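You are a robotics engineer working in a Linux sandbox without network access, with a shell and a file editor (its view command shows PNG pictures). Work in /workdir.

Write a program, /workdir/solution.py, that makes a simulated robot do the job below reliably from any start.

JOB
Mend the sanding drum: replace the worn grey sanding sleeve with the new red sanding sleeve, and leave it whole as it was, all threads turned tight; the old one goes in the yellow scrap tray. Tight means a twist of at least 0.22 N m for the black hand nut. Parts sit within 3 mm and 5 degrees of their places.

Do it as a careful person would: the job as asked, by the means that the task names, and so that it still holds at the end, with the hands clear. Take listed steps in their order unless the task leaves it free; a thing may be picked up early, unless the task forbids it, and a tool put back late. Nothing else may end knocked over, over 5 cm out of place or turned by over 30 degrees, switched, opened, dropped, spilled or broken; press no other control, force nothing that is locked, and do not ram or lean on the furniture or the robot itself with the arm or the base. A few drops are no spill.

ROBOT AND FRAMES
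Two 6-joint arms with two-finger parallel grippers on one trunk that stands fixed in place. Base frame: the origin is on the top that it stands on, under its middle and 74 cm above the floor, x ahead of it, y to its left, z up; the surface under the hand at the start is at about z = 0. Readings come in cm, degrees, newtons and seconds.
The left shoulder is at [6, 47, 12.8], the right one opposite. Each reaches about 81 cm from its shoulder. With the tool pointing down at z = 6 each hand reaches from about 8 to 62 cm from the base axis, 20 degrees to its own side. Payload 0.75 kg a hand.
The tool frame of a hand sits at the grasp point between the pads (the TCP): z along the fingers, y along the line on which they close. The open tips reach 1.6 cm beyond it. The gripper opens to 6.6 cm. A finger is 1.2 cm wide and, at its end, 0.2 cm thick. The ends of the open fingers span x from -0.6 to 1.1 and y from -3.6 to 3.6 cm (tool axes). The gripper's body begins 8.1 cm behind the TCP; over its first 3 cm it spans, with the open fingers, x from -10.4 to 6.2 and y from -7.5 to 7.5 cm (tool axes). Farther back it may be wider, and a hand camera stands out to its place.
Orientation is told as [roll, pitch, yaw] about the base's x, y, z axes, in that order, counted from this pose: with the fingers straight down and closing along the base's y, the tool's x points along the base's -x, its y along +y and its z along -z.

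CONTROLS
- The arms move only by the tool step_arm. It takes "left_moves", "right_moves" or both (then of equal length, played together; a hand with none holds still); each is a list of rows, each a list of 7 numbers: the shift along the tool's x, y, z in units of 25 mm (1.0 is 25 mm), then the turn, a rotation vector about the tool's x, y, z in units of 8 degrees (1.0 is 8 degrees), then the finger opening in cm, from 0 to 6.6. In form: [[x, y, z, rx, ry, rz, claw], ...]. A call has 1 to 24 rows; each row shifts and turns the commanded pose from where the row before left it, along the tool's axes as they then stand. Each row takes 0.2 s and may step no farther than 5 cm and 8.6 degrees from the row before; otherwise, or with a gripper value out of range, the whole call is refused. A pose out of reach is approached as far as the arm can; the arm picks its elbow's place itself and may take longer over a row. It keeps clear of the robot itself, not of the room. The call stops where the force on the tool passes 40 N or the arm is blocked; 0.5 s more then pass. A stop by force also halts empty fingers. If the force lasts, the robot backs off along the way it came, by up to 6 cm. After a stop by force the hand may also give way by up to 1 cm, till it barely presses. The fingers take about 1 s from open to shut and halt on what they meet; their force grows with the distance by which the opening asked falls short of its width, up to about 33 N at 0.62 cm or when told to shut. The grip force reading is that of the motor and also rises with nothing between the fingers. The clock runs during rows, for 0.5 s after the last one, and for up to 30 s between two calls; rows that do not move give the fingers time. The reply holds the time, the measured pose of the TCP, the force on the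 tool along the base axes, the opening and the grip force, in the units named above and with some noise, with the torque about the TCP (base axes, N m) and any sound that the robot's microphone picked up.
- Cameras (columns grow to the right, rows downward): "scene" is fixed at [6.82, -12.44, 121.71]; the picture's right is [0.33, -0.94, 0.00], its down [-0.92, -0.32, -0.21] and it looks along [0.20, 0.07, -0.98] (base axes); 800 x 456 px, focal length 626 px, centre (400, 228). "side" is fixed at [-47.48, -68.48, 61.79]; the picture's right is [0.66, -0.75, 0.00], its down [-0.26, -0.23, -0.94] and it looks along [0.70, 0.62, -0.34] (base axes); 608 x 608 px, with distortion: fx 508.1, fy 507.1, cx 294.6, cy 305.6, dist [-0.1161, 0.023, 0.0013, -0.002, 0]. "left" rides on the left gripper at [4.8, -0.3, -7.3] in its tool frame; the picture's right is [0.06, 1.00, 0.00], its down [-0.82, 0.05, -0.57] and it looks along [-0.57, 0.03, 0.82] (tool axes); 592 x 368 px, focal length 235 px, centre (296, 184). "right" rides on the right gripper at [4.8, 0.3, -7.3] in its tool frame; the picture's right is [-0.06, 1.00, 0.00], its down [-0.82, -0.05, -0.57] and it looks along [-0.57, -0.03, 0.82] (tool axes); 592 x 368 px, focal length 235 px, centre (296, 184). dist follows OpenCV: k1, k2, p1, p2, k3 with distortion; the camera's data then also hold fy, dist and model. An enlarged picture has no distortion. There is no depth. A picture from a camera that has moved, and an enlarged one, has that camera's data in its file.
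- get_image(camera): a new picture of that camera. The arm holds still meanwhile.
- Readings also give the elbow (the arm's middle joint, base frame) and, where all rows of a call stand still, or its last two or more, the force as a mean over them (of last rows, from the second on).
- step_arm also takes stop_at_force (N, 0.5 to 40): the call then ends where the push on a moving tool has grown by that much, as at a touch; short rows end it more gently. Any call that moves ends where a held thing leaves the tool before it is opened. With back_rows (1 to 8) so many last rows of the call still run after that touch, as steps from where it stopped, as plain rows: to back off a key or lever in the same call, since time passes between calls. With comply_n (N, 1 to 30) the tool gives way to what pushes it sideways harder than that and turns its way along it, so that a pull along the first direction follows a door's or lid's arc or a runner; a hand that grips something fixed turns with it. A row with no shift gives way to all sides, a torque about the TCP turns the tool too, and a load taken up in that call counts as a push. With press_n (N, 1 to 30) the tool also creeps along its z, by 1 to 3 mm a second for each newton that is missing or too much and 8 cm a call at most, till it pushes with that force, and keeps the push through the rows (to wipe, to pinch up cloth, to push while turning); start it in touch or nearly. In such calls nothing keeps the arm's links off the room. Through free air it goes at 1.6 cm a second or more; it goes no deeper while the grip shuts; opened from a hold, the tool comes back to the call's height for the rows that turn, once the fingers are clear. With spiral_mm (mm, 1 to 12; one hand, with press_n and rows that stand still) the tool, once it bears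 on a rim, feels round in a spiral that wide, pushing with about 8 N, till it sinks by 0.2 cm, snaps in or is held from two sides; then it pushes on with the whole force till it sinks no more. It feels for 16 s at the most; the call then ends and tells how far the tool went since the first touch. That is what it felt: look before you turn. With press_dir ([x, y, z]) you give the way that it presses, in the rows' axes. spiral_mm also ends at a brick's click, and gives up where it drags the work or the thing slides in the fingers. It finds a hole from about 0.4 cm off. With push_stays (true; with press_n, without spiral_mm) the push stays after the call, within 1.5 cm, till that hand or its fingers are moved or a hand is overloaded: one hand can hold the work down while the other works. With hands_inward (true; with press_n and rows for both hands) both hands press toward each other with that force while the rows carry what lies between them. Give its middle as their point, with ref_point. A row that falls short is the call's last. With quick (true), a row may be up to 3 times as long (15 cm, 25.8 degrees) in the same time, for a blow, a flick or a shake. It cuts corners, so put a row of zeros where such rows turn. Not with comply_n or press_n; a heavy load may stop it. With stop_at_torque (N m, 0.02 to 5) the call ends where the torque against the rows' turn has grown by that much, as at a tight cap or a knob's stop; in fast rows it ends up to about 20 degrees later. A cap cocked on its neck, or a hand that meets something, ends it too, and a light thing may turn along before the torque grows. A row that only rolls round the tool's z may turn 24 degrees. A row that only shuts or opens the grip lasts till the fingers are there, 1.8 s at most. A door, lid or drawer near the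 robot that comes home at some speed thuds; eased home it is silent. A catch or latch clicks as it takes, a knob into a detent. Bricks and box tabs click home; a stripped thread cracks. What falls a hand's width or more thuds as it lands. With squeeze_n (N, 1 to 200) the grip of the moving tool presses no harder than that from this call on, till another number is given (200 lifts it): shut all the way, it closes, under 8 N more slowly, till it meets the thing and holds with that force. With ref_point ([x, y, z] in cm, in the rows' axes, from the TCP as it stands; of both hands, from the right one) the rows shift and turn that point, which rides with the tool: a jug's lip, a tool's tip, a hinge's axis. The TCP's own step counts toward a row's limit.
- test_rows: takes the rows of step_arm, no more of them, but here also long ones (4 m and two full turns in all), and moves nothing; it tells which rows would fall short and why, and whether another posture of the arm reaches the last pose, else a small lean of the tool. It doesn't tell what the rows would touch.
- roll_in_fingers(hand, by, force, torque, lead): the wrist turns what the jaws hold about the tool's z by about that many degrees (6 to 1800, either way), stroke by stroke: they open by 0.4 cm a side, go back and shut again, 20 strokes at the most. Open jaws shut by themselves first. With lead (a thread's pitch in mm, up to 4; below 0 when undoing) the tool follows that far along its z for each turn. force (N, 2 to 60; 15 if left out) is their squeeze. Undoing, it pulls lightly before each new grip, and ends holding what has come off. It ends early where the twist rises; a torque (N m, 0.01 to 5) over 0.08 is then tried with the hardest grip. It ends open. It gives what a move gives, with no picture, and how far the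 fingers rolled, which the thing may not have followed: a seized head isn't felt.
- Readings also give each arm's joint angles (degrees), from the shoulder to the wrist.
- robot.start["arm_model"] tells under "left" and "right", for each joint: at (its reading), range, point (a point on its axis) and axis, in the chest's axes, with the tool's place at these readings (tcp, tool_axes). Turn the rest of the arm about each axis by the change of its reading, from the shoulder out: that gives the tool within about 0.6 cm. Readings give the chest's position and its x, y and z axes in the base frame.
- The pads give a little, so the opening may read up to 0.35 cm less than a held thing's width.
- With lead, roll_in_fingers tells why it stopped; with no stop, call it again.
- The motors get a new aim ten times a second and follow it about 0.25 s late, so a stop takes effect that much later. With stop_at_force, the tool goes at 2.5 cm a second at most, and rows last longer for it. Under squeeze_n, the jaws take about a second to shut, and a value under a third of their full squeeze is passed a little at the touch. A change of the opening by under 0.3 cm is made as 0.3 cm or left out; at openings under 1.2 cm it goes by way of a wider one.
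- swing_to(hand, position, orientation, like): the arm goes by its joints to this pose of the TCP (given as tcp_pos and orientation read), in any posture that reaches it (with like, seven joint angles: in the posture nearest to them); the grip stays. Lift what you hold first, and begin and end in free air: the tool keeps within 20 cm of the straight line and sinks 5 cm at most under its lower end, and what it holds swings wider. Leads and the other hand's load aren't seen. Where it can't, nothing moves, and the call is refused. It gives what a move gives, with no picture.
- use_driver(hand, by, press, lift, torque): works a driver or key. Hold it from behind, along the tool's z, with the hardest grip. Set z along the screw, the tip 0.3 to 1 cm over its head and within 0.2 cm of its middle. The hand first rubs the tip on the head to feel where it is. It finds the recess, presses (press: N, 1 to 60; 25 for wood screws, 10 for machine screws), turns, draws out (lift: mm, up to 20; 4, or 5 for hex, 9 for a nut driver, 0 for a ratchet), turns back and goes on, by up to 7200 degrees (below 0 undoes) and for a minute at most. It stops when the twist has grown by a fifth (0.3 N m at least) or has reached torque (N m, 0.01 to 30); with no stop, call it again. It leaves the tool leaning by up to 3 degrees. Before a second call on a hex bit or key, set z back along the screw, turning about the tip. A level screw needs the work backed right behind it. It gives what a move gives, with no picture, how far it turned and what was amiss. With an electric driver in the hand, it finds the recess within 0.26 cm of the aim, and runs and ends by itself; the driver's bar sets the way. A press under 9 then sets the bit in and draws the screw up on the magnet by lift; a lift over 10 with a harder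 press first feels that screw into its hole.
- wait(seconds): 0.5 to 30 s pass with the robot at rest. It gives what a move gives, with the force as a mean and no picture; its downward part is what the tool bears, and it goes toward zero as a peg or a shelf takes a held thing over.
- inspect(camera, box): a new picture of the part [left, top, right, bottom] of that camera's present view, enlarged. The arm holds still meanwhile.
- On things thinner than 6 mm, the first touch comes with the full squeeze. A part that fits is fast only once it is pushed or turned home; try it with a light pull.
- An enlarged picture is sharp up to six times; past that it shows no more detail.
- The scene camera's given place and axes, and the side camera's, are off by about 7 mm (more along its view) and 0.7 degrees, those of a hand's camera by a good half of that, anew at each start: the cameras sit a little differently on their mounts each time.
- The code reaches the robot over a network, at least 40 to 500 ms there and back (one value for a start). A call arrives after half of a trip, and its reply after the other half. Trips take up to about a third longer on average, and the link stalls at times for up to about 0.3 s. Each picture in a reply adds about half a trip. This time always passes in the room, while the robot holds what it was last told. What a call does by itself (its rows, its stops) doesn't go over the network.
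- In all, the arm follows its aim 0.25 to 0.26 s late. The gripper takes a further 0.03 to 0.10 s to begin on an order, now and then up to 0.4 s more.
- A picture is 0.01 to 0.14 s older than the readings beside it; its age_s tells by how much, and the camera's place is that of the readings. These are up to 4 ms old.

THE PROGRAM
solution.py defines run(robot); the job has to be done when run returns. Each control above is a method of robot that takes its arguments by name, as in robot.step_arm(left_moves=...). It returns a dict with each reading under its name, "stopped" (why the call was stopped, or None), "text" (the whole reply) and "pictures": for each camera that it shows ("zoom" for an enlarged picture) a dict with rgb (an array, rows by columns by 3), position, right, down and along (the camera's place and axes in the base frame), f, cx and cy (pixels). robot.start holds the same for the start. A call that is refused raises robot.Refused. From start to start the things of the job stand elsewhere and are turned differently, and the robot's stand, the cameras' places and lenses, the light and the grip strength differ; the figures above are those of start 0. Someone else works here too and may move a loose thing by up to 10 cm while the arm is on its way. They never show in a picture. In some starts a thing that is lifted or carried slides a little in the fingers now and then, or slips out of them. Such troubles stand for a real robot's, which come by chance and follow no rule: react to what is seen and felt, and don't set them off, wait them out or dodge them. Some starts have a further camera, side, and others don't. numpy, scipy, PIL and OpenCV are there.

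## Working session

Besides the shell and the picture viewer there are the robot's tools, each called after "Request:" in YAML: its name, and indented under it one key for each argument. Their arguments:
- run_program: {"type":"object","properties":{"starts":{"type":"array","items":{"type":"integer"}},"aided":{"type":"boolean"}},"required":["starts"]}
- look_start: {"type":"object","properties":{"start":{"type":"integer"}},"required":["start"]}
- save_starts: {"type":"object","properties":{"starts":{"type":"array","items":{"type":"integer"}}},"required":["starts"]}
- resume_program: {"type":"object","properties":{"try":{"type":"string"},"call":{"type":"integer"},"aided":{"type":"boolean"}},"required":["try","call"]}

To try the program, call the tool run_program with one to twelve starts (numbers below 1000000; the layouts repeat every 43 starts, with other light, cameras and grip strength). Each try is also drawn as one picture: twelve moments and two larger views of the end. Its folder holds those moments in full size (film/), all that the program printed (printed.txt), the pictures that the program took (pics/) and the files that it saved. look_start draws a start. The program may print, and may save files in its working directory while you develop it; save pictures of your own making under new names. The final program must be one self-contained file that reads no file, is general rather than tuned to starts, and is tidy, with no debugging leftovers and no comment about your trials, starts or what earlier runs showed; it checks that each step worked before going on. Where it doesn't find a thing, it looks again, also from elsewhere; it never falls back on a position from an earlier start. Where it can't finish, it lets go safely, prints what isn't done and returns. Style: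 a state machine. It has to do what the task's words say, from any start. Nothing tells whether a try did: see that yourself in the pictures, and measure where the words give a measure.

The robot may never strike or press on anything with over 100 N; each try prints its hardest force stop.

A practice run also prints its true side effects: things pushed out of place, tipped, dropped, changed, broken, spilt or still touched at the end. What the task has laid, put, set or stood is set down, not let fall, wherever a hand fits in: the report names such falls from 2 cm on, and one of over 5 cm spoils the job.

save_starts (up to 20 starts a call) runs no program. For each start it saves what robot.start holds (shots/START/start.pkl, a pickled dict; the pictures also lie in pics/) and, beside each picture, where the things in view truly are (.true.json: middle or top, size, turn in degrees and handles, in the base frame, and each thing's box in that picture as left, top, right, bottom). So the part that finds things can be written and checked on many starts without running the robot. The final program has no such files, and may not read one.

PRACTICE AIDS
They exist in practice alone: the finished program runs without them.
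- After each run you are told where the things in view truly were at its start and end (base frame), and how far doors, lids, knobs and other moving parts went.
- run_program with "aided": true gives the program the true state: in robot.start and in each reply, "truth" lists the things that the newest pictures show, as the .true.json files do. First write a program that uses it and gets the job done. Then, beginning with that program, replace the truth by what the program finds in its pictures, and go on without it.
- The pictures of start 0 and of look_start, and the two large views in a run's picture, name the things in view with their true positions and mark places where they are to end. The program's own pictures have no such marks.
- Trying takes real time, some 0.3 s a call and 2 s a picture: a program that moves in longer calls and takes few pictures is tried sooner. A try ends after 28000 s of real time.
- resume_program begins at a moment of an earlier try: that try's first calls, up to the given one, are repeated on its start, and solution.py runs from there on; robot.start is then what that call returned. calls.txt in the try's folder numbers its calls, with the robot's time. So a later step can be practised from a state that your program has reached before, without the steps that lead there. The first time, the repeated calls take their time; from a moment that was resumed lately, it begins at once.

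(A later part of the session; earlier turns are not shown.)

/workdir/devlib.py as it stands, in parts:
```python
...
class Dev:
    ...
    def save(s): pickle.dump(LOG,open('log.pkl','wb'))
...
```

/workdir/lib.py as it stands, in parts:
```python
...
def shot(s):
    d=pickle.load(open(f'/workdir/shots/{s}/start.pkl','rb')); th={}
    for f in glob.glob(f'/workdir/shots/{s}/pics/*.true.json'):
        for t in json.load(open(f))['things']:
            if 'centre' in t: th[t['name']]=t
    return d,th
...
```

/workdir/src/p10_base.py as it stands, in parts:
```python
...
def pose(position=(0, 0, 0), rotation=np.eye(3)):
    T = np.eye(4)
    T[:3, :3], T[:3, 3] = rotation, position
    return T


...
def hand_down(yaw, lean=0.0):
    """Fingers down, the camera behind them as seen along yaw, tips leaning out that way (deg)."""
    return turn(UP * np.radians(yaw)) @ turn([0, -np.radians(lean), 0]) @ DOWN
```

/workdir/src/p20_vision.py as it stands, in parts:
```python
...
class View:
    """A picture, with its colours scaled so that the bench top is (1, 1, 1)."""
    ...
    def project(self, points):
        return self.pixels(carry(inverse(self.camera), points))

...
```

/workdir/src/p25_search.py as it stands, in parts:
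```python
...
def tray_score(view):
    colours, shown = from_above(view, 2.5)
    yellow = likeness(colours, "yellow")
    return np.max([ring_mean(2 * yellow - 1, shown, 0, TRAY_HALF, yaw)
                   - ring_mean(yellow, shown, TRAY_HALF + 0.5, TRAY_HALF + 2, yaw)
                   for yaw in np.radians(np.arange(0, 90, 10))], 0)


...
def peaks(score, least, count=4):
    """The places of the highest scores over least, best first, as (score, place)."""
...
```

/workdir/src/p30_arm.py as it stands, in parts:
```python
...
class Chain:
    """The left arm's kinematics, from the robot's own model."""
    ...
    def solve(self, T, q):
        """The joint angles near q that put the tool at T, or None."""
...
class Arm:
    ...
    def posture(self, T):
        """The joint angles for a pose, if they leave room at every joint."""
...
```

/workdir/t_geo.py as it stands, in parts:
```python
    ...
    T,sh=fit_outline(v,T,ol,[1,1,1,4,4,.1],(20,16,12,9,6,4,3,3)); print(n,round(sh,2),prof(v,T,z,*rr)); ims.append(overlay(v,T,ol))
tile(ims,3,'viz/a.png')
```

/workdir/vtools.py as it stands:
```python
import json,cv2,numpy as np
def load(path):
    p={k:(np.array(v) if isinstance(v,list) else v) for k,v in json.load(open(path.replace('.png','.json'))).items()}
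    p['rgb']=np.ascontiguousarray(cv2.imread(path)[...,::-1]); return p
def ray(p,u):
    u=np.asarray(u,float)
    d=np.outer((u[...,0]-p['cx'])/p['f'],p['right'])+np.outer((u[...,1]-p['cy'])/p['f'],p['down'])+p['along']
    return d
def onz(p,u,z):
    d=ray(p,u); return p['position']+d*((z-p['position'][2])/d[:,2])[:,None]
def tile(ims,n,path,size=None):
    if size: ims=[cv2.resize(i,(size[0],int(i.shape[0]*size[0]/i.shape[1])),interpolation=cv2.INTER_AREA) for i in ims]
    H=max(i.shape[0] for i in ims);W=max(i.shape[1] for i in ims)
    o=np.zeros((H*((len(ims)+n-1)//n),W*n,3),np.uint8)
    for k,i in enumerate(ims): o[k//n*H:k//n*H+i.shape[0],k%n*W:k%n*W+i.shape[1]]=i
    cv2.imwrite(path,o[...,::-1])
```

```bash
cd /workdir && cat src/p40_job.py; cat src/dev.py
```

```text
# ---------------------------------------------------------------- the job

# Corners of the open hand, in the tool's frame.
HAND = np.array([(x, side * y, z) for side in (-1, 1) for x, y, z in [
    (0.4, 3.6, 1.6), (1.5, 5.2, -2), (-1.5, 5.2, -2), (2.2, 6.8, -5.3), (-2.7, 6.8, -5.3), (3, 7.5, -8.1),
    (-3, 7.5, -8.1), (3, 4, -8.1), (-3, 4, -8.1), (-3, 1, -8.1), (6.2, 2, -7), (4, 2, -6.3), (6.5, 2, -10),
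    (-10.4, 1.5, -10.5), (-7, 1.5, -10.5)]])
# Hand poses to see the drum from: outward, sideways, height, yaw, lean.
SIGHTS = [(-4, 0, 28, 0, 0), (-1, 0, 23, -70, 0), (-1, 0, 23, 70, 0), (-10, 0, 22, 0, 0),
          (-3, -10, 23, 50, 0), (-4, 9, 23, -50, 0), (0, 0, 23, 0, 24), (0, 0, 22, 0, 0)]
CLEAR = 19.0       # what is carried across keeps above this height
STROKE = 160.0     # a stroke turns the wrist from one side of its middle to the other by this much
NUT_GRIP = 3.0     # the TCP's height over the nut's underside while turning it
TIGHTEN_TO = 0.42  # N m beyond friction
TIGHT = 0.28


class Job:
    """A state machine: each state does one step, checks it and names the next."""

    def __init__(self, robot):
        self.robot = robot
        self.arm = Arm(robot)
        self.parts = self.nut, self.flange, self.old, self.new = make_parts()
        self.drum = self.tray = None
        self.failures = 0

    def run(self):
        state = self.find_drum
        while state:
            try:
                trace("state", state.__name__)  # DEV
                state, self.failures = state(), 0
            except (Trouble, self.robot.Refused) as trouble:
                self.failures += 1
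                print(f"{state.__name__}: {trouble}")
                trace("TROUBLE", state.__name__, trouble)  # DEV
                if self.failures > 4:
                    print("Not done:", state.__name__)
                    return
                self.recover()
        print("The drum has its new sleeve, the nut is tight and the old sleeve is in the tray.")

    def recover(self):
        """Note what has left the fingers, and draw the hand up."""
        arm = self.arm
        arm.send([arm.command] * 5)
        for part in self.parts:
            if part.held is not None and arm.width < part.radius:
                part.near, part.held = part.middle(arm.tool() @ part.held), None
                trace("LOST", part.name, part.near)  # DEV
        if all(part.held is None for part in self.parts):
            arm.grip(OPEN)
        arm.anchor()
        arm.move(arm.overhead(arm.goal, max(arm.height() + 3, self.level())), step=1.0)

    # ------------------------------------------------------------ states

    def find_drum(self):
        arm = self.arm
        scene = arm.first["scene"]
        if self.failures:
            arm.travel(pose(arm.chain.shoulder * [1, 1, 0] + [25, 0, 32], DOWN), 30)
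            scene = arm.look(camera="scene")
        found = peaks(drum_score(scene), 0.3)
        if not found:
            raise Trouble("the drum isn't in sight")
        seen_at = found[self.failures // 2 % len(found)][1]
        self.drum = self.sight_drum(seen_at)
        scene.camera = shifted(scene.camera, self.drum - seen_at)
        self.room = room_on_bench(scene)
        self.tray = next((place for _, place in peaks(tray_score(scene), 0.3)), self.drum)
        self.new.near = next((place for _, place in peaks(red_score(scene), 0.3)
                              if place[0] < self.drum[0] + 12), self.drum)
        for part in self.nut, self.flange, self.old:
            part.near = self.drum
        return self.unscrew_nut

    def unscrew_nut(self):
        arm, nut = self.arm, self.nut
        if nut.held is not None or not self.on_drum(nut):
            return self.park_nut
        z = nut.place[2, 3]
        self.reach_nut(z)
        for _ in range(14):
            self.regrip_nut(z, -STROKE)
            self.check(arm.roll(STROKE, PITCH * STROKE / 180))
            z += PITCH * STROKE / 180
            if z > NUT_SEAT + 0.7 and arm.creep(arm.height() + 1.2, push=7):
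                break
        else:
            raise Trouble("the nut doesn't come off")
        nut.place, nut.held = None, pose(UP * NUT_GRIP, DOWN)
        arm.move(shifted(arm.goal, UP * 3), step=0.7)
        self.check(arm.roll(0))
        self.measure(nut)
        return self.park_nut

    def park_nut(self):
        self.park(self.nut)
        return self.park_flange

    def park_flange(self):
        self.park(self.flange)
        return self.scrap_old_sleeve

    def scrap_old_sleeve(self):
        self.hold(self.old)
        self.find_tray(self.old)
        self.set_down(self.old, self.tray + UP * TRAY_FLOOR)
        return self.fit_new_sleeve

    def fit_new_sleeve(self):
        self.fit(self.new, FLANGE_SEAT, 0.25)
        return self.fit_flange

    def fit_flange(self):
        self.fit(self.flange, SPINDLE_TOP, 0.25)
        return self.fit_nut

    def fit_nut(self):
        self.fit(self.nut, SPINDLE_TOP, 1.1)
        return self.screw_nut_down

    def screw_nut_down(self):
        arm, nut = self.arm, self.nut
        if not self.on_drum(nut):
            return self.fit_nut
        z, running = nut.place[2, 3], [0.08]
        self.reach_nut(z)
        for stroke in range(10):
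            self.regrip_nut(z, STROKE)
            if stroke < 2:
                arm.creep(arm.height() - 0.5, push=3)
            stop = arm.roll(-STROKE, -PITCH * STROKE / 180, stop_at_torque=0.22)
            z = max(NUT_SEAT, z - PITCH * STROKE / 180)
            trace("stroke", stop, np.degrees(arm.q[5]), arm.reply["left_moment"])  # DEV
            if stop and "torque" in stop:
                break
            self.check(stop)
            running.append(arm.reply["left_moment"][2])
        else:
            raise Trouble("the nut doesn't run down its thread")
        self.friction = np.median(running)
        return self.tighten_nut

    def tighten_nut(self):
        arm = self.arm
        if self.failures:
            self.reach_nut(NUT_SEAT)
        self.regrip_nut(NUT_SEAT, 20, squeeze=200)
        twists = []
        for angle in np.arange(17, -50, -3):
            self.check(arm.roll(angle))
            twists.append(arm.reply["left_moment"][2] - self.friction)
            if twists[-1] > TIGHTEN_TO or len(twists) > np.argmax(twists) + 5 and max(twists) > TIGHT:
                break
        trace("twists", self.friction, np.array(twists), np.degrees(arm.q[5]))  # DEV
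        arm.grip(OPEN)
        arm.move(shifted(arm.goal, UP * 5), step=1.0)
        if max(twists) < TIGHT:
            raise Trouble("the nut isn't tight yet")
        return self.inspect_work

    def inspect_work(self):
        if not self.on_drum(self.nut) or self.nut.place[2, 3] > NUT_SEAT + 0.3:
            raise Trouble("the nut isn't down on the flange")
        self.arm.move(self.arm.overhead(self.arm.goal, 30))
        return None

    # ------------------------------------------------------------ looking

    def sight_drum(self, near):
        """Look at the drum from all round and calibrate the arm on it. Returns its place."""
        arm = self.arm
        drum, sightings, phases = pose(near), [], NUT_PHASES
        for out, side, z, yaw, lean in SIGHTS:
            bearing = arm.bearing(near)
            place = drum[:3, 3] + turn(UP * np.radians(bearing)) @ [out, side, z]
            arm.travel(pose(place, hand_down(bearing + yaw, lean)), z - 1)
            if not sightings:
                arm.find_fingers()
            view = arm.look(carry(drum, UP * 10), 15 if sightings else 22)
            T = slide_to_match(view, drum, drum_outline, 60 if sightings else 130)
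            T = slide_to_match(view, T, drum_outline, 30)
            fits = [(*fit_outline(view, T, lambda eye: drum_outline(eye, phase), [1, 1, 1, 4, 4, 4]), phase)
                    for phase in phases]
            T, share, phase = max(fits, key=lambda fit: fit[1])
            if share > 0.55:
                sightings.append((view.q, inverse(view.camera) @ T))
                drum, phases = arm.calibrate(sightings, near), [phase]
            elif not sightings:
                break
            trace("cal", round(share, 2), round(arm.fit_error, 2), np.degrees(arm.offsets), drum[:3, 3])  # DEV
        if len(sightings) < 5:
            raise Trouble("what looked like the drum doesn't match it")
        return drum[:3, 3]

    def upright(self, place, z=0.0):
        return pose([place[0], place[1], z], turn(UP * np.radians(self.arm.bearing(place))))

    def vantage(self, place, back, z):
        """A pose of the hand from which its camera sees a place."""
        bearing = self.arm.bearing(place)
        at = place * [1, 1, 0] + turn(UP * np.radians(bearing)) @ [-back, 0, z]
        return self.arm.overhead(pose(at, hand_down(bearing)), z)

    def sweep(self, near):
        """Wide pictures from above a place, and then from all over the bench."""
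        shoulder = self.arm.chain.shoulder * [1, 1, 0]
        places = [shoulder + turn(UP * np.radians(bearing)) @ [far, 0, 0]
                  for far in (30, 50) for bearing in (-15, -40, -62, -82)]
        for place in [near] + sorted(places, key=lambda place: np.linalg.norm(place - near)):
            far = np.linalg.norm((place - shoulder)[:2])
            self.arm.travel(self.vantage(place, far - np.clip(far - 9, 20, 46), 29), self.level())
            yield self.arm.look()

    def on_drum(self, part):
        """Whether the part sits on the drum, at any height; notes its place if so."""
        self.arm.travel(self.vantage(self.drum, 4, 22), self.level())
        view = self.arm.look(self.drum + UP * (part.seat + part.height - 0.5), 13)
        heights = np.arange(part.seat, max(part.seat + 1.7, 13 if part.seat < 5 else 0), 0.55)
        quality, T = part.fit(view, [self.upright(self.drum, z) for z in heights], [0.08, 0.08, 0.4, 1, 1, 10])
        compare(f"on drum {quality:.2f}", part, T, view)  # DEV
        part.place = self.upright(self.drum, T[2, 3]) if quality > 0.45 else None
        return part.place is not None

    def find(self, part):
        """Look for a part on the drum, where it was last seen, and then all over the bench."""
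        if np.linalg.norm((part.near - self.drum)[:2]) < 3 and self.on_drum(part):
            return
        for view in self.sweep(part.near):
            for score, place in peaks(part.score(view), 0.3):
                zoom = self.arm.look(place + UP * part.height / 2, 13)
                quality, T = part.standing(zoom, self.upright(place))
                compare(f"find {score:.2f} {quality:.2f}", part, T, zoom)  # DEV
                if quality > 0.5:
                    part.place = self.upright(T[:3, 3])
                    return
        raise Trouble(f"the {part.name} isn't in sight")

    def find_tray(self, part):
        for view in self.sweep(self.tray):
            self.hide_held(view)
            for score, place in peaks(tray_score(view), 0.45, 1):
                self.tray = place
                trace("tray", score, place, SPY.where("tray")["centre"])  # DEV
                return
        raise Trouble("the tray isn't in sight")

    def hide_held(self, view):
        for part in self.parts:
            if part.held is not None:
                rims = np.r_[rim(part.radius + 0.1, 0, ANY), rim(part.radius + 0.1, part.height, ANY)]
                view.hide(carry(view.tool @ part.held, rims[:, 0]), 0.01)

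    def measure(self, part):
        """See how the part lies in the fingers now."""
        arm = self.arm
        if arm.width < part.radius:
            raise Trouble(f"the {part.name} has left the fingers")
        view = arm.look(carry(arm.tool() @ part.held, UP * 0.6 * part.height), 9)
        T = view.tool @ part.held
        slides = np.array([0, -0.1, -0.2, -0.3, 0.1]) * max(part.height, 4)
        quality, seen = part.fit(view, [shifted(T, UP * slide) for slide in slides],
                                 [0.3, 0.05, 0.5, 0.7, 1.5 if part is self.nut else 5, 10])
        change = twist_of(inverse(T) @ seen)
        compare(f"held {quality:.2f} {change[:3]} {np.degrees(change[3:5])}", part, seen, view)  # DEV
        if quality < 0.4:
            raise Trouble(f"the {part.name} doesn't lie in the fingers as it should")
        part.held = inverse(view.tool) @ seen @ pose(rotation=turn(-UP * change[5]))

    # ------------------------------------------------------------ handling

    def check(self, stop):
        if stop:
            raise Trouble(f"the arm stopped: {stop}")

    def level(self):
        """The height of the TCP at which the hand, with what it holds, passes over everything."""
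        return CLEAR + max([TIP] + [part.held[2, 3] for part in self.parts if part.held is not None])

    def clearance(self, T, part):
        """The least distance of the hand at the pose T from what stands round the part."""
        posts = [(0, 0, 4.5, 90)]
        if np.linalg.norm((T[:3, 3] - self.drum)[:2]) > 3:
            posts += [(*self.drum[:2], 6.5, BASE_TOP), (*self.drum[:2], FLANGE_R, SPINDLE_TOP)]
        if np.linalg.norm((T[:3, 3] - self.tray)[:2]) > 5:
            posts += [(*self.tray[:2], 8.5, TRAY_RIM)]
        posts += [(*other.place[:2, 3], other.radius, other.place[2, 3] + other.height)
                  for other in self.parts if other is not part and other.place is not None and other.place[2, 3] < 4]
        posts, points = np.array(posts), carry(T, HAND)[:, None]
        beside = np.linalg.norm(points[..., :2] - posts[:, :2], axis=-1) - posts[:, 2]
        return np.min(np.maximum(beside, points[..., 2] - posts[:, 3]))

    def choose(self, part, options, rise):
        """Of the options (cost, pose of the hand, ...), the best that the arm can come down to."""
        def cost(option):
            return option[0] - 3 * min(2, self.clearance(option[1], part))
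        for option in sorted(options, key=cost):
            if all(self.arm.posture(shifted(option[1], UP * up)) is not None for up in (0, rise)):
                trace("plan", part.name, round(option[0], 1), round(self.clearance(option[1], part), 1), np.degrees(self.arm.posture(option[1])).round())  # DEV
                return option[1:]
        raise Trouble(f"the arm can't reach far enough for the {part.name}")

    def plan_grasp(self, part):
        """The pose to grip a part in, and how far above it the fingers are clear of the part."""
        place, options = part.place[:3, 3], []
        rise = max(part.height, SPINDLE_TOP - place[2] if place[2] > 4 else 0) + 1.5 - part.pinches[0]
        for lean in (0, 12, 24, 36):
            for yaw in range(-150, 151, 30):
                for rank, pinch in enumerate(part.pinches):
                    R = hand_down(self.arm.bearing(place) + yaw, lean)
                    T = pose(place + UP * (pinch + 0.5 * np.sin(np.radians(lean))) - R @ PINCH, R)
                    options.append((lean / 20 + abs(yaw) / 150 + 0.4 * rank, T))
        return self.choose(part, options, rise)[0], rise

    def plan_release(self, part, place):
        """The pose, of those upright at a place, to bring the held part to."""
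        options = []
        for yaw in range(-150, 181, 30):
            target = self.upright(place, place[2]) @ pose(rotation=turn(UP * np.radians(yaw)))
            options.append((abs(yaw) / 150, target @ inverse(part.held), target))
        return self.choose(part, options, 5.5)[1]

    def hold(self, part):
        """Have the part in the fingers, picking it up from wherever it is."""
        arm = self.arm
        if part.held is not None:
            return
        if part.place is None:
            self.find(part)
        T, rise = self.plan_grasp(part)
        arm.travel(shifted(T, UP * rise), self.level())
        arm.settle(0.15, 0.3)
        place, part.near, part.place = part.place, part.place[:3, 3], None
        if place[2, 3] < 4:
            view = arm.look(part.middle(place), 11)
            quality, seen = part.standing(view, place)
            compare(f"hover {quality:.2f}", part, seen, view)  # DEV
            if quality < 0.45:
                raise Trouble(f"the {part.name} isn't where it was")
            T, place = shifted(T, seen[:3, 3] - place[:3, 3]), at_height(pose(seen[:3, 3]), seen[2, 3])
            arm.move(shifted(T, UP * rise))
        arm.move(shifted(T, UP), step=1.0)
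        arm.settle(0.1, 0.3)
        if not arm.creep(T[2, 3], point=PINCH) and arm.height() > T[2, 3] + 0.3:
            raise Trouble(f"the fingers met something at the {part.name}")
        if abs(arm.grip(0, part.squeeze) - 2 * part.radius + 0.2) > 0.45:
            raise Trouble(f"the fingers missed the {part.name}")
        T = arm.tool()
        part.held = inverse(T) @ pose(place[:3, 3], turn(UP * np.arctan2(-T[0, 1], T[1, 1])))
        part.held[1, 3] = 0
        if place[2, 3] > 4:
            entry = FLANGE_SEAT if part.seat < 5 else SPINDLE_TOP
            if not arm.creep(arm.height() + entry + 0.6 - place[2, 3], push=8, step=0.6):
                raise Trouble(f"the {part.name} sticks on the drum")
        else:
            arm.move(shifted(arm.goal, UP * 4), step=1.0)
        self.measure(part)

    def hand_for(self, part, place, z):
        """The hand's pose that has the held part upright over a place, at the height z."""
        return self.upright(place, z) @ inverse(part.held)

    def let_go(self, part, place):
        part.held, part.place, part.near = None, place, place[:3, 3]
        self.arm.grip(OPEN)
        self.arm.move(shifted(self.arm.goal, UP * (part.height + 3)), step=1.0)

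    def set_down(self, part, place):
        arm = self.arm
        target = self.plan_release(part, place)
        arm.travel(at_height(target, 5.5) @ inverse(part.held), self.level())
        self.measure(part)
        T = target @ inverse(part.held)
        arm.move(shifted(T, UP * 1.5), step=1.0)
        arm.settle(0.15, 0.3)
        arm.creep(T[2, 3] - 1.2, push=4)
        trace("put", arm.height() - T[2, 3])  # DEV
        if arm.height() > T[2, 3] + 1.2:
            raise Trouble(f"the {part.name} met something on its way down")
        self.let_go(part, self.upright((arm.tool() @ part.held)[:3, 3], place[2]))

    def park(self, part):
        """Put a part on the freest spot of the bench that is easy to reach."""
        self.hold(part)
        room = np.minimum(self.room, 10)
        for other in self.parts:
            if other.place is not None:
                room = np.minimum(room, np.linalg.norm(GRID - other.place[:2, 3], axis=-1) - other.radius)
        far = np.linalg.norm(GRID - self.arm.chain.shoulder[:2], axis=-1)
        score = room - 0.05 * np.linalg.norm(GRID - self.drum[:2], axis=-1) - np.maximum(0, abs(far - 38) - 9)
        self.set_down(part, peaks(score, -99, 1)[0][1])

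    def fit(self, part, entry, slack):
        """Lower a part onto the drum, and check that it sits within slack of its seat."""
        arm = self.arm
        self.hold(part)
        if not (part.held is None):
            aim = self.drum + 0.1 * min(self.failures, 1) * turn(UP * 2.4 * self.failures)[0]
            arm.travel(self.hand_for(part, aim, SPINDLE_TOP + 3), self.level())
            self.measure(part)
            for z in sorted({SPINDLE_TOP + 1.2, entry + 1.2}, reverse=True):
                arm.move(self.hand_for(part, aim, z), step=0.7)
                arm.settle(0.1, 0.3)
            self.measure(part)
            arm.move(self.hand_for(part, aim, entry + 1.2))
            arm.settle(0.05, 0.3)
            seat = self.hand_for(part, aim, part.seat)[2, 3]
            if arm.creep(seat + entry - part.seat - 1.0, point=part.held[:3, 3]):
                arm.creep(seat - 0.3, step=0.5, point=part.held[:3, 3])
            self.measure(part)
            rest = (arm.tool() @ part.held)[2, 3]
            trace("fit", part.name, rest - part.seat)  # DEV
            if rest > entry - 0.5:
                raise Trouble(f"the {part.name} doesn't go on")
            self.let_go(part, self.upright(self.drum, rest))
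        if not self.on_drum(part) or part.place[2, 3] > part.seat + slack:
            raise Trouble(f"the {part.name} doesn't sit in its place")

    def reach_nut(self, z):
        """Bring the open fingers down round the nut, which is at the height z on the spindle."""
        T = pose(self.drum + UP * (z + NUT_GRIP), hand_down(self.arm.bearing(self.drum)))
        self.arm.travel(shifted(T, UP * 3.2), self.level())
        self.arm.settle(0.15, 0.3)
        self.arm.move(T, step=0.7)

    def regrip_nut(self, z, angle, squeeze=25):
        arm = self.arm
        arm.grip(5.4)
        self.check(arm.roll(angle))
        arm.goal = pose(self.drum + UP * (z + NUT_GRIP), arm.goal[:3, :3])
        arm.settle(0.08, 0.25)
        if abs(arm.grip(0, squeeze) - 2 * self.nut.radius + 0.2) > 0.45:
            raise Trouble("the fingers missed the nut")


def run(robot):
    robot = spy_on(robot)  # DEV
    Job(robot).run()

# ---- dev only
import pickle, sys, traceback, os, time
NAMES = {'nut': 'nut', 'flange': 'flange', 'worn sleeve': 'grey', 'new sleeve': 'red'}
class Spy:
    def __init__(s, robot):
        s.r = robot; s.start = robot.start; s.Refused = robot.Refused; s.n = 0; s.f = open('trace.txt', 'w'); s.truth = {}; s.k = 0
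        s.note_truth(robot.start)
    def note_truth(s, r):
        for t in r.get('truth') or []:
            if 'centre' in t: s.truth[t['name']] = dict(t, n=s.n)
    def __getattr__(s, name):
        def call(**k):
            r = getattr(s.r, name)(**k); s.n += 1; s.note_truth(r)
            o = {a: b for a, b in k.items() if not a.endswith('moves')}
            if 'left_tcp_pos' in r:
                extra = [l for l in r['text'].split('\n') if not l.startswith(('left_', 'right_', 'chest', 't:', 'left joints allow'))]
                s.say(f"{s.n} {name} n{len(k.get('left_moves', []))} {o or ''} t{r['t']} {r['left_tcp_pos']} {r['left_orientation']} F{r['left_ft_force']} Mz{r['left_moment'][2]} w{r['left_grip_width']} g{r['left_gripper_force']} {extra or ''}")
            else: s.say(f"{s.n} {name} {o}")
            return r
        return call
    def say(s, *a): print(*a, file=s.f, flush=True)
    def where(s, name):
        for k, t in s.truth.items():
            if name in k: return t
        return {'centre': None, 'tilt': None, 'n': -1}
np.set_printoptions(precision=2, suppress=True, linewidth=200)
def overlay(view, T, outline):
    im = view.rgb.copy(); rows, px, n = lay_over(view, inverse(view.camera) @ T, outline)
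    for a, ok in zip(px, view.usable(px)):
        if np.abs(a).max() < 5000: cv2.circle(im, tuple(np.round(a * 16).astype(int)), 14, (0, 255, 0) if ok else (255, 0, 255), -1, cv2.LINE_AA, 4)
    return im
SPY = None
def spy_on(robot):
    global SPY
    SPY = Spy(robot); return SPY
def trace(*a):
    if SPY: SPY.say('#', *a)
def keep(tag, view, **more):
    if SPY: pickle.dump(dict(tag=tag, n=SPY.n, jpg=cv2.imencode('.png', view.rgb)[1], f=view.f, centre=view.centre, camera=view.camera, tool=getattr(view, 'tool', None), hidden=cv2.imencode('.png', view.hidden)[1], truth=SPY.truth, **more), open('views.pkl', 'ab'))
def compare(tag, part, T, view):
    if not SPY: return
    t = SPY.where(NAMES[part.name]); keep(tag, view, part=part.name, T=T)
    trace(tag, part.name, part.middle(T), angle_between(T[:3, 2], UP).round(0), '| true', t['centre'], t['tilt'], '' if t['n'] == SPY.n else 'old')
_look = Arm.look
def look(self, at=None, *a, **k):
    v = _look(self, at, *a, **k)
    if at is None: keep('wide', v)
    return v
Arm.look = look
```

```bash
cd /workdir && cat lib.py | head -40; ls runs | tail -14; grep -n -E "tray|TROUBLE|state" runs/013_start2/trace.txt | head -40; cat runs/013_start2/printed.txt | head
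```

```text
import glob,json,pickle
src=''.join(open(f).read() for f in sorted(glob.glob('/workdir/src/p[0-9]*.py'))+['/workdir/src/dev.py'])
exec(compile(src,'all','exec'))
from vtools import load,tile
def shot(s):
    d=pickle.load(open(f'/workdir/shots/{s}/start.pkl','rb')); th={}
    for f in glob.glob(f'/workdir/shots/{s}/pics/*.true.json'):
        for t in json.load(open(f))['things']:
            if 'centre' in t: th[t['name']]=t
    return d,th
def named(th,n):
    for k,t in th.items():
        if n in k: return t
011_start6
012_start4
013_start0
013_start1
013_start10
013_start12
013_start2
013_start3
013_start34
013_start5
013_start6
013_start7
013_start8
013_start9
1:# state find_drum
29:# state unscrew_nut
85:# state park_nut
110:# state park_flange
178:# state scrap_old_sleeve
259:# TROUBLE scrap_old_sleeve the tray isn't in sight
262:# state scrap_old_sleeve
284:# TROUBLE scrap_old_sleeve the tray isn't in sight
287:# state scrap_old_sleeve
309:# TROUBLE scrap_old_sleeve the tray isn't in sight
312:# state scrap_old_sleeve
334:# TROUBLE scrap_old_sleeve the tray isn't in sight
337:# state scrap_old_sleeve
359:# TROUBLE scrap_old_sleeve the tray isn't in sight
scrap_old_sleeve: the tray isn't in sight
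scrap_old_sleeve: the tray isn't in sight
scrap_old_sleeve: the tray isn't in sight
scrap_old_sleeve: the tray isn't in sight
scrap_old_sleeve: the tray isn't in sight
Not done: scrap_old_sleeve
```

```bash
cd /workdir && cat > v1.py <<'E'
from lib import *
import pickle,sys
def stream(p):
    f=open(p,'rb')
    while True:
        try: yield pickle.load(f)
        except EOFError: return
ims=[]
for s in (0,2,1,12):
    vs=[v for v in stream(f'runs/013_start{s}/views.pkl') if v['tag']=='wide']
    print(s,len(vs),[v['n'] for v in vs][:12])
    for v in vs[:3]:
        im=cv2.imdecode(v['jpg'],1); 
        cv2.putText(im,f"s{s} n{v['n']}",(5,20),0,0.7,(255,0,255),2)
        ims.append(im)
rows=[np.hstack(ims[i:i+3]) for i in range(0,len(ims)-2,3)]
cv2.imwrite('viz/a.png',np.vstack(rows)[...,::-1])
E
python3 v1.py
```

```text
0 45 [174, 176, 178, 180, 182, 184, 187, 189, 191, 196, 198, 200]
2 45 [157, 159, 161, 163, 165, 168, 171, 173, 175, 180, 182, 184]
1 14 [168, 170, 172, 174, 176, 179, 181, 183, 185, 190, 192, 194]
12 22 [161, 163, 165, 167, 169, 172, 174, 176, 178, 183, 185, 187]
```

View /workdir/viz/a.png

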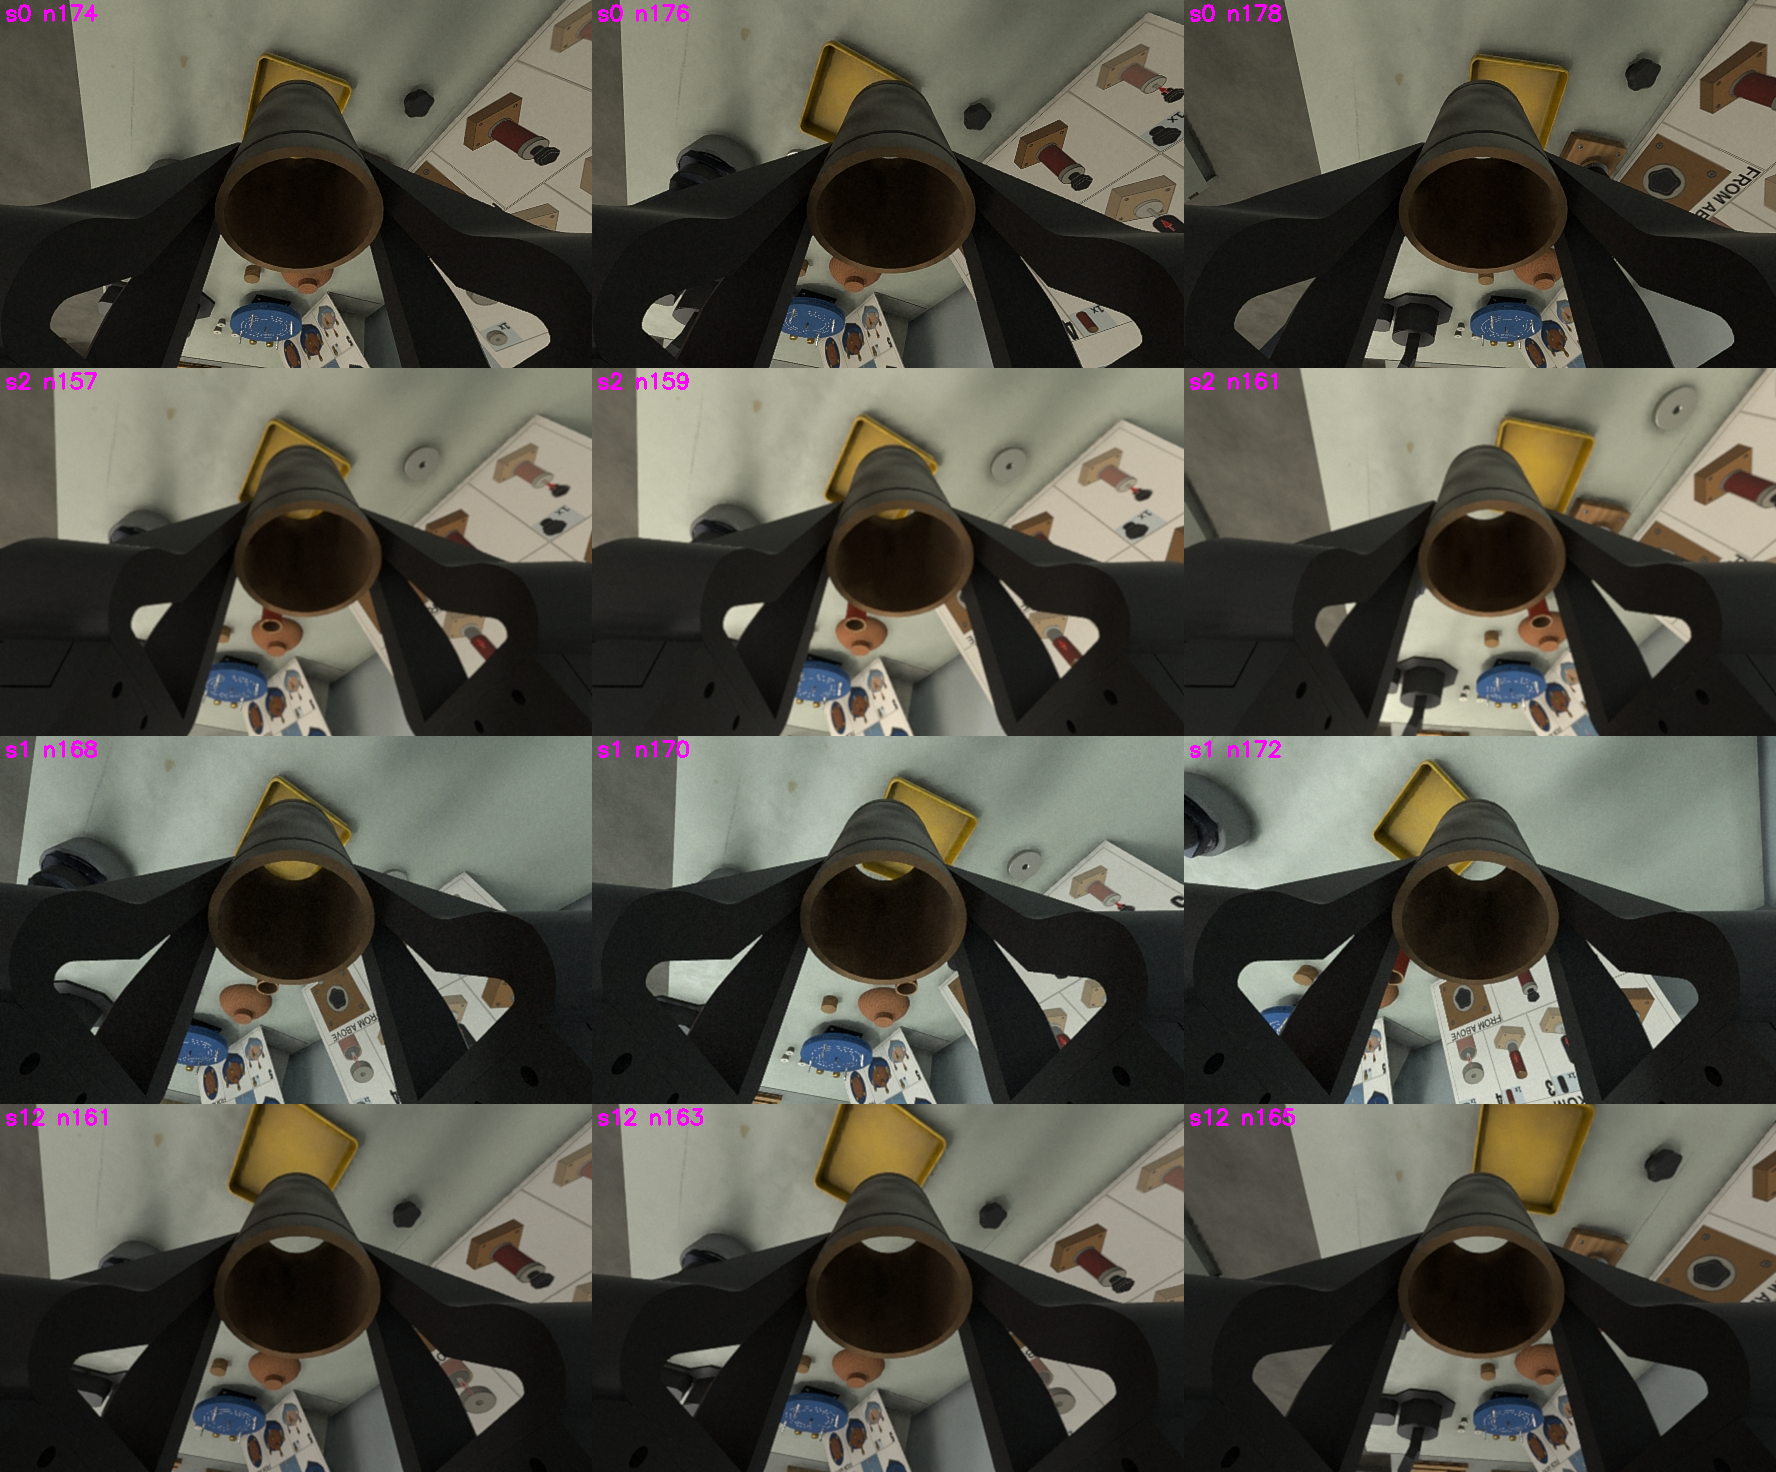

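```bash
cd /workdir && sed -n 225,245p runs/013_start2/trace.txt | cut -c1-260; python3 - <<'E'
from lib import *
for s in (0,2,1,12):
    d,th=shot(s)
    print(s,{k:(t['centre'],t.get('turn')) for k,t in th.items() if any(n in k for n in('tray','base','drum','leaf','red'))})
    sc=View(d['pictures']['scene']); print(peaks(tray_score(sc),0.1))
E
```

```text
# creep 15.54/-6/0.2
149 step_arm n3  t304.4 [31.5, 15.13, 16.14] [2.3, 2.6, -53.2] F[2.8, -2.2, -3.1] Mz0.02 w4.46 g15.2 
# creep 16.28/-4/0.6
150 step_arm n3  t305.8 [31.49, 15.13, 16.56] [2.3, 2.5, -53.3] F[0.8, -0.6, -5.6] Mz0.01 w4.46 g15.9 
# creep 16.71/-6/0.2
151 step_arm n3  t307.2 [31.57, 15.07, 17.2] [2.3, 2.5, -53.2] F[-0.3, 0.3, -6.0] Mz0.0 w4.46 g15.6 
# creep 17.35/-5/0.2
152 step_arm n3  t308.7 [31.55, 15.09, 17.87] [2.3, 2.8, -52.9] F[-0.1, 0.5, -5.2] Mz-0.02 w4.46 g16.3 
# creep 18.01/-6/0.9
153 step_arm n3  t310.1 [31.54, 15.11, 17.99] [2.3, 2.8, -52.9] F[-0.1, 0.3, -6.4] Mz0.01 w4.46 g15.6 
# creep 18.13/-5/0.6
154 inspect {'camera': 'left', 'box': [132, 51, 472, 262]}
# held 0.66 [-0.01  0.03 -0.16] [-0.34  1.55] worn sleeve [31.48 13.91 16.31] 2.0 | true [30.9, 14.6, 16.5] 1 
155 step_arm n6  t312.7 [31.34, 15.12, 25.83] [2.2, 2.2, -52.7] F[-0.4, 2.6, -4.7] Mz-0.08 w4.46 g15.7 
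156 step_arm n21  t317.8 [14.96, 30.32, 29.64] [2.1, 1.0, -63.9] F[2.9, -4.2, 3.6] Mz-0.04 w4.46 g15.4 ['the left upper arm leant on something, up to 20 N']
157 get_image {'camera': 'left'}
158 step_arm n4  t320.2 [15.57, 30.23, 29.65] [2.1, 1.1, -62.2] F[-3.2, 4.4, -6.0] Mz-0.01 w4.46 g16.2 ['the left upper arm leant on something, up to 23 N']
159 get_image {'camera': 'left'}
160 step_arm n7  t323.1 [9.31, 27.91, 29.62] [2.2, 0.9, -81.8] F[0.1, 2.9, -1.7] Mz-0.01 w4.46 g15.8 
161 get_image {'camera': 'left'}
162 step_arm n11  t326.9 [21.76, 34.9, 29.64] [2.2, 0.9, -40.3] F[-0.4, -1.0, 0.0] Mz0.03 w4.46 g15.7 
0 {'new red sanding sleeve': ([17.5, 0.0, 3.8], None), 'aluminium drum flange': ([30.8, 14.7, 12.7], None), 'leaflet': ([54.2, -44.8, 13.3], None), 'yellow scrap tray': ([15.1, 21.4, 1.8], None)}
[(np.float32(0.70720273), array([17. , 19.8,  0. ]))]
2 {'new red sanding sleeve': ([27.8, -4.9, 3.8], None), 'aluminium drum flange': ([30.8, 14.7, 12.7], None), 'leaflet': ([54.2, -44.8, 13.3], None), 'yellow scrap tray': ([17.3, 22.3, 1.8], None)}
[(np.float32(0.8107732), array([17.4, 23.8,  0. ])), (np.float32(0.13817614), array([17.6, 19.8,  0. ]))]
1 {'new red sanding sleeve': ([35.7, 0.3, 3.8], None), 'aluminium drum flange': ([35.8, 14.7, 12.7], None), 'yellow scrap tray': ([21.9, 24.4, 1.8], None), 'leaflet': ([57.2, 18.1, 13.3], None)}
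[(np.float32(0.78034294), array([20.6, 25. ,  0. ])), (np.float32(0.12060022), array([16.6, 24.4,  0. ]))]
12 {'new red sanding sleeve': ([35.0, 4.5, 3.8], None), 'aluminium drum flange': ([30.8, 14.7, 12.7], None), 'leaflet': ([54.6, 31.4, 13.3], None), 'yellow scrap tray': ([15.0, 27.8, 1.8], None)}
[(np.float32(0.4876927), array([15.8, 28.6,  0. ])), (np.float32(0.12630735), array([19.8, 28.8,  0. ]))]
```

```bash
cd /workdir && grep -h "leant" runs/*/trace.txt | cut -c1-200 | head -20; grep -l leant runs/*/trace.txt; ls runs/013_start2 runs/013_start2/film shots/2/pics; python3 - <<'E'
from lib import *
d,th=shot(2)
print(d['arm_model']['left'])
print({k:(t['centre'],t.get('size')) for k,t in th.items()})
E
```

```text
156 step_arm n21  t317.8 [14.96, 30.32, 29.64] [2.1, 1.0, -63.9] F[2.9, -4.2, 3.6] Mz-0.04 w4.46 g15.4 ['the left upper arm leant on something, up to 20 N']
158 step_arm n4  t320.2 [15.57, 30.23, 29.65] [2.1, 1.1, -62.2] F[-3.2, 4.4, -6.0] Mz-0.01 w4.46 g16.2 ['the left upper arm leant on something, up to 23 N']
runs/013_start2/trace.txt
runs/013_start2:
calls.txt
film
film.png
pics
printed.txt
solution.py
trace.txt
views.pkl

runs/013_start2/film:
00_0s.png
01_27s.png
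02_56s.png
03_84s.png
04_113s.png
05_147s.png
06_185s.png
07_235s.png
08_294s.png
09_368s.png
10_463s.png
11_568s.png

shots/2/pics:
000_left.json
000_left.png
000_left.true.json
000_right.json
000_right.png
000_right.true.json
000_scene.json
000_scene.png
000_scene.true.json
000_side.json
000_side.png
000_side.true.json
{'at': [7.51, -10.27, 0.0, 84.13, 0.07, 106.71, 7.47], 'range': [[-175.0, 175.0], [-104.0, 70.0], [0.0, 0.0], [2.0, 178.0], [-175.0, 175.0], [-105.0, 126.0], [-175.0, 175.0]], 'point': [[6.0, 47.0, -4.8], [6.0, 47.0, 0.0], [6.0, 47.0, 0.0], [6.51, 46.93, 30.58], [25.55, 44.42, 36.14], [35.08, 43.16, 38.92], [34.97, 43.17, 28.45]], 'axis': [[0.0, 0.0, -1.0], [0.1308, 0.9914, 0.0], [0.0, 0.0, 0.0], [0.1308, 0.9914, 0.0], [-0.9523, 0.1256, -0.278], [0.1311, 0.9914, -0.0012], [0.01, -0.0002, 1.0]], 'slides': [False, False, False, False, False, False, False], 'tcp': [34.89, 43.17, 18.95], 'tool_axes': [[-1.0, 0.0003, 0.0092], [0.0003, 1.0, 0.0002], [-0.0092, 0.0002, -1.0]]}
{'new red sanding sleeve': ([27.8, -4.9, 3.8], [4.6, 4.6, 7.5]), 'aluminium drum flange': ([30.8, 14.7, 12.7], [5.0, 4.8, 1.2]), 'black hand nut': ([30.8, 14.7, 15.0], [4.0, 4.0, 3.3]), 'worn grey sanding sleeve': ([30.8, 14.7, 8.4], [4.6, 4.6, 7.5]), 'leaflet': ([54.2, -44.8, 13.3], [42.0, 19.3, 26.5]), 'cork backing block': ([21.8, -21.8, 1.5], [4.0, 4.0, 3.0]), 'yellow scrap tray': ([17.3, 22.3, 1.8], [13.0, 13.0, 3.5]), 'turned cherry bowl': ([34.8, -16.3, 2.8], [14.0, 14.0, 5.5])}
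```

```bash
cd /workdir && python3 - <<'E'
from lib import *
from PIL import Image
a=np.array(Image.open('shots/2/pics/000_scene.png').convert('RGB'));b=np.array(Image.open('shots/2/pics/000_side.png').convert('RGB'));c=np.array(Image.open('runs/013_start2/film/09_368s.png').convert('RGB'))
print(a.shape,b.shape,c.shape)
H=608
ims=[cv2.resize(i,(int(i.shape[1]*H/i.shape[0]),H)) for i in (b,c)]
Image.fromarray(np.hstack(ims)).save('viz/a.png')
d,th=shot(2)
ch=Chain(d)
for p,y in (([14.96, 30.32, 29.64],-62),([9.31, 27.91, 29.62],-81)):
    q=ch.solve(pose(p,hand_down(y)),np.radians([60,15,70,0,95,0])); print(np.degrees(q))
E
sed -n 156,160p runs/013_start2/calls.txt | cut -c1-300
```

```text
(456, 800, 3) (608, 608, 3) (400, 640, 3)
[ 61.74 -30.33 105.04   0.   105.33  -0.3 ]
[ 80.16 -29.54 104.56   0.   105.03  -0.88]
156 317.8 s step_arm
157 318.1 s get_image
158 320.2 s step_arm
159 320.5 s get_image
160 323.1 s step_arm
```

View /workdir/viz/a.png

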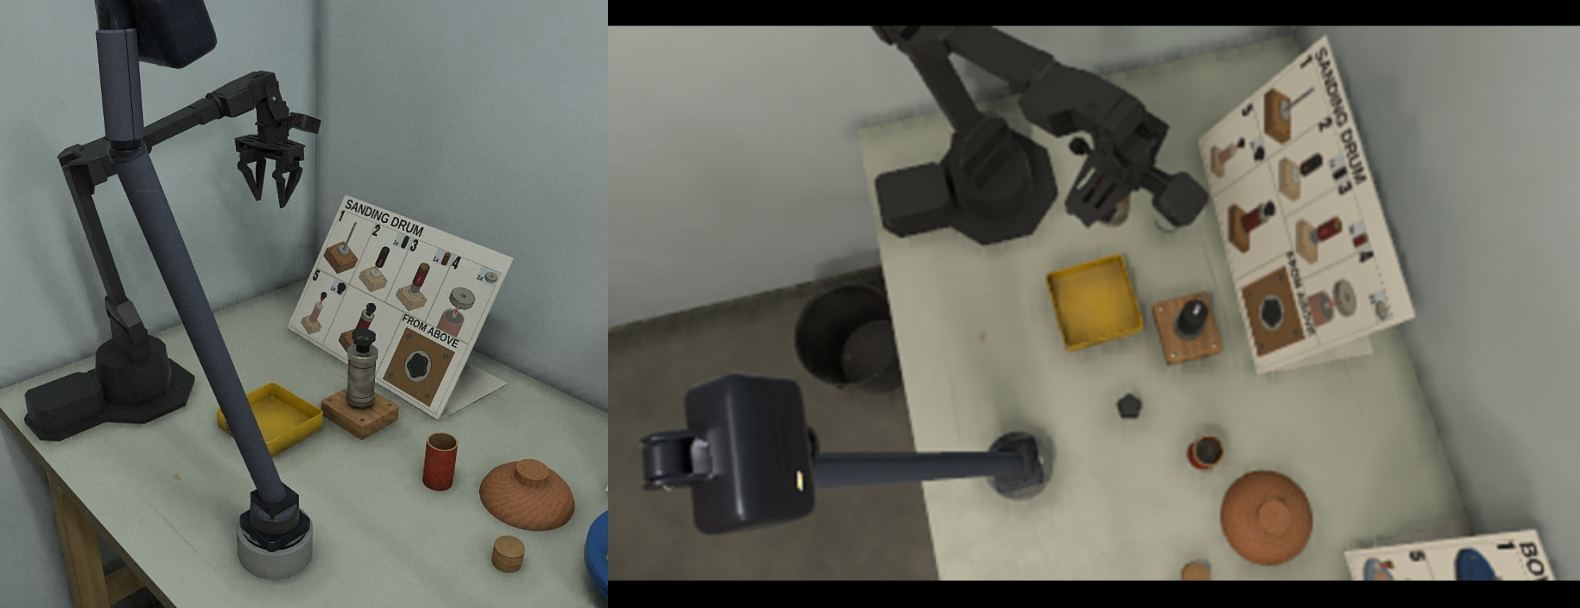

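```bash
cd /workdir && cat > v2.py <<'E'
from lib import *
ims=[]
G=np.stack(np.meshgrid(np.arange(70,-25,-0.4),np.arange(85,25,-0.4),indexing='ij'),-1)
for s in range(40):
    d,th=shot(s); v=View(d['pictures']['scene'])
    px=v.project(np.dstack([G,np.zeros(G.shape[:2])])).astype(np.float32)
    im=cv2.remap(v.rgb,px[...,0],px[...,1],cv2.INTER_LINEAR)
    for y in (60,70): 
        c=int((85-y)/0.4); im[::4,c]=(255,0,0)
    cv2.circle(im,(int((85-47)/0.4),int((70-6)/0.4)),2,(0,255,0),-1)
    cv2.putText(im,str(s),(2,14),0,0.5,(255,0,255),1)
    ims.append(im)
cv2.imwrite('viz/a.png',np.vstack([np.hstack(ims[i:i+10]) for i in range(0,40,10)])[...,::-1])
d,th=shot(0)
class R: start=d
arm=Arm(R)
for z in (3,6,12,20,25,29):
    print(z,[ (r,int(np.degrees(q[1])) if q is not None else None) for r in (15,18,21,24,27,30,33) for q in [arm.posture(pose([6+r,47,z],hand_down(0)))]])
E
python3 v2.py
```

```text
3 [(15, None), (18, -19), (21, -13), (24, -7), (27, -2), (30, 2), (33, 7)]
6 [(15, -31), (18, -24), (21, -17), (24, -12), (27, -6), (30, -1), (33, 3)]
12 [(15, -38), (18, -31), (21, -24), (24, -18), (27, -12), (30, -7), (33, -1)]
20 [(15, -40), (18, -34), (21, -28), (24, -22), (27, -16), (30, -10), (33, -5)]
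25 [(15, -39), (18, -33), (21, -28), (24, -22), (27, -16), (30, -11), (33, -5)]
29 [(15, -37), (18, -32), (21, -26), (24, -21), (27, -15), (30, -10), (33, -4)]
```

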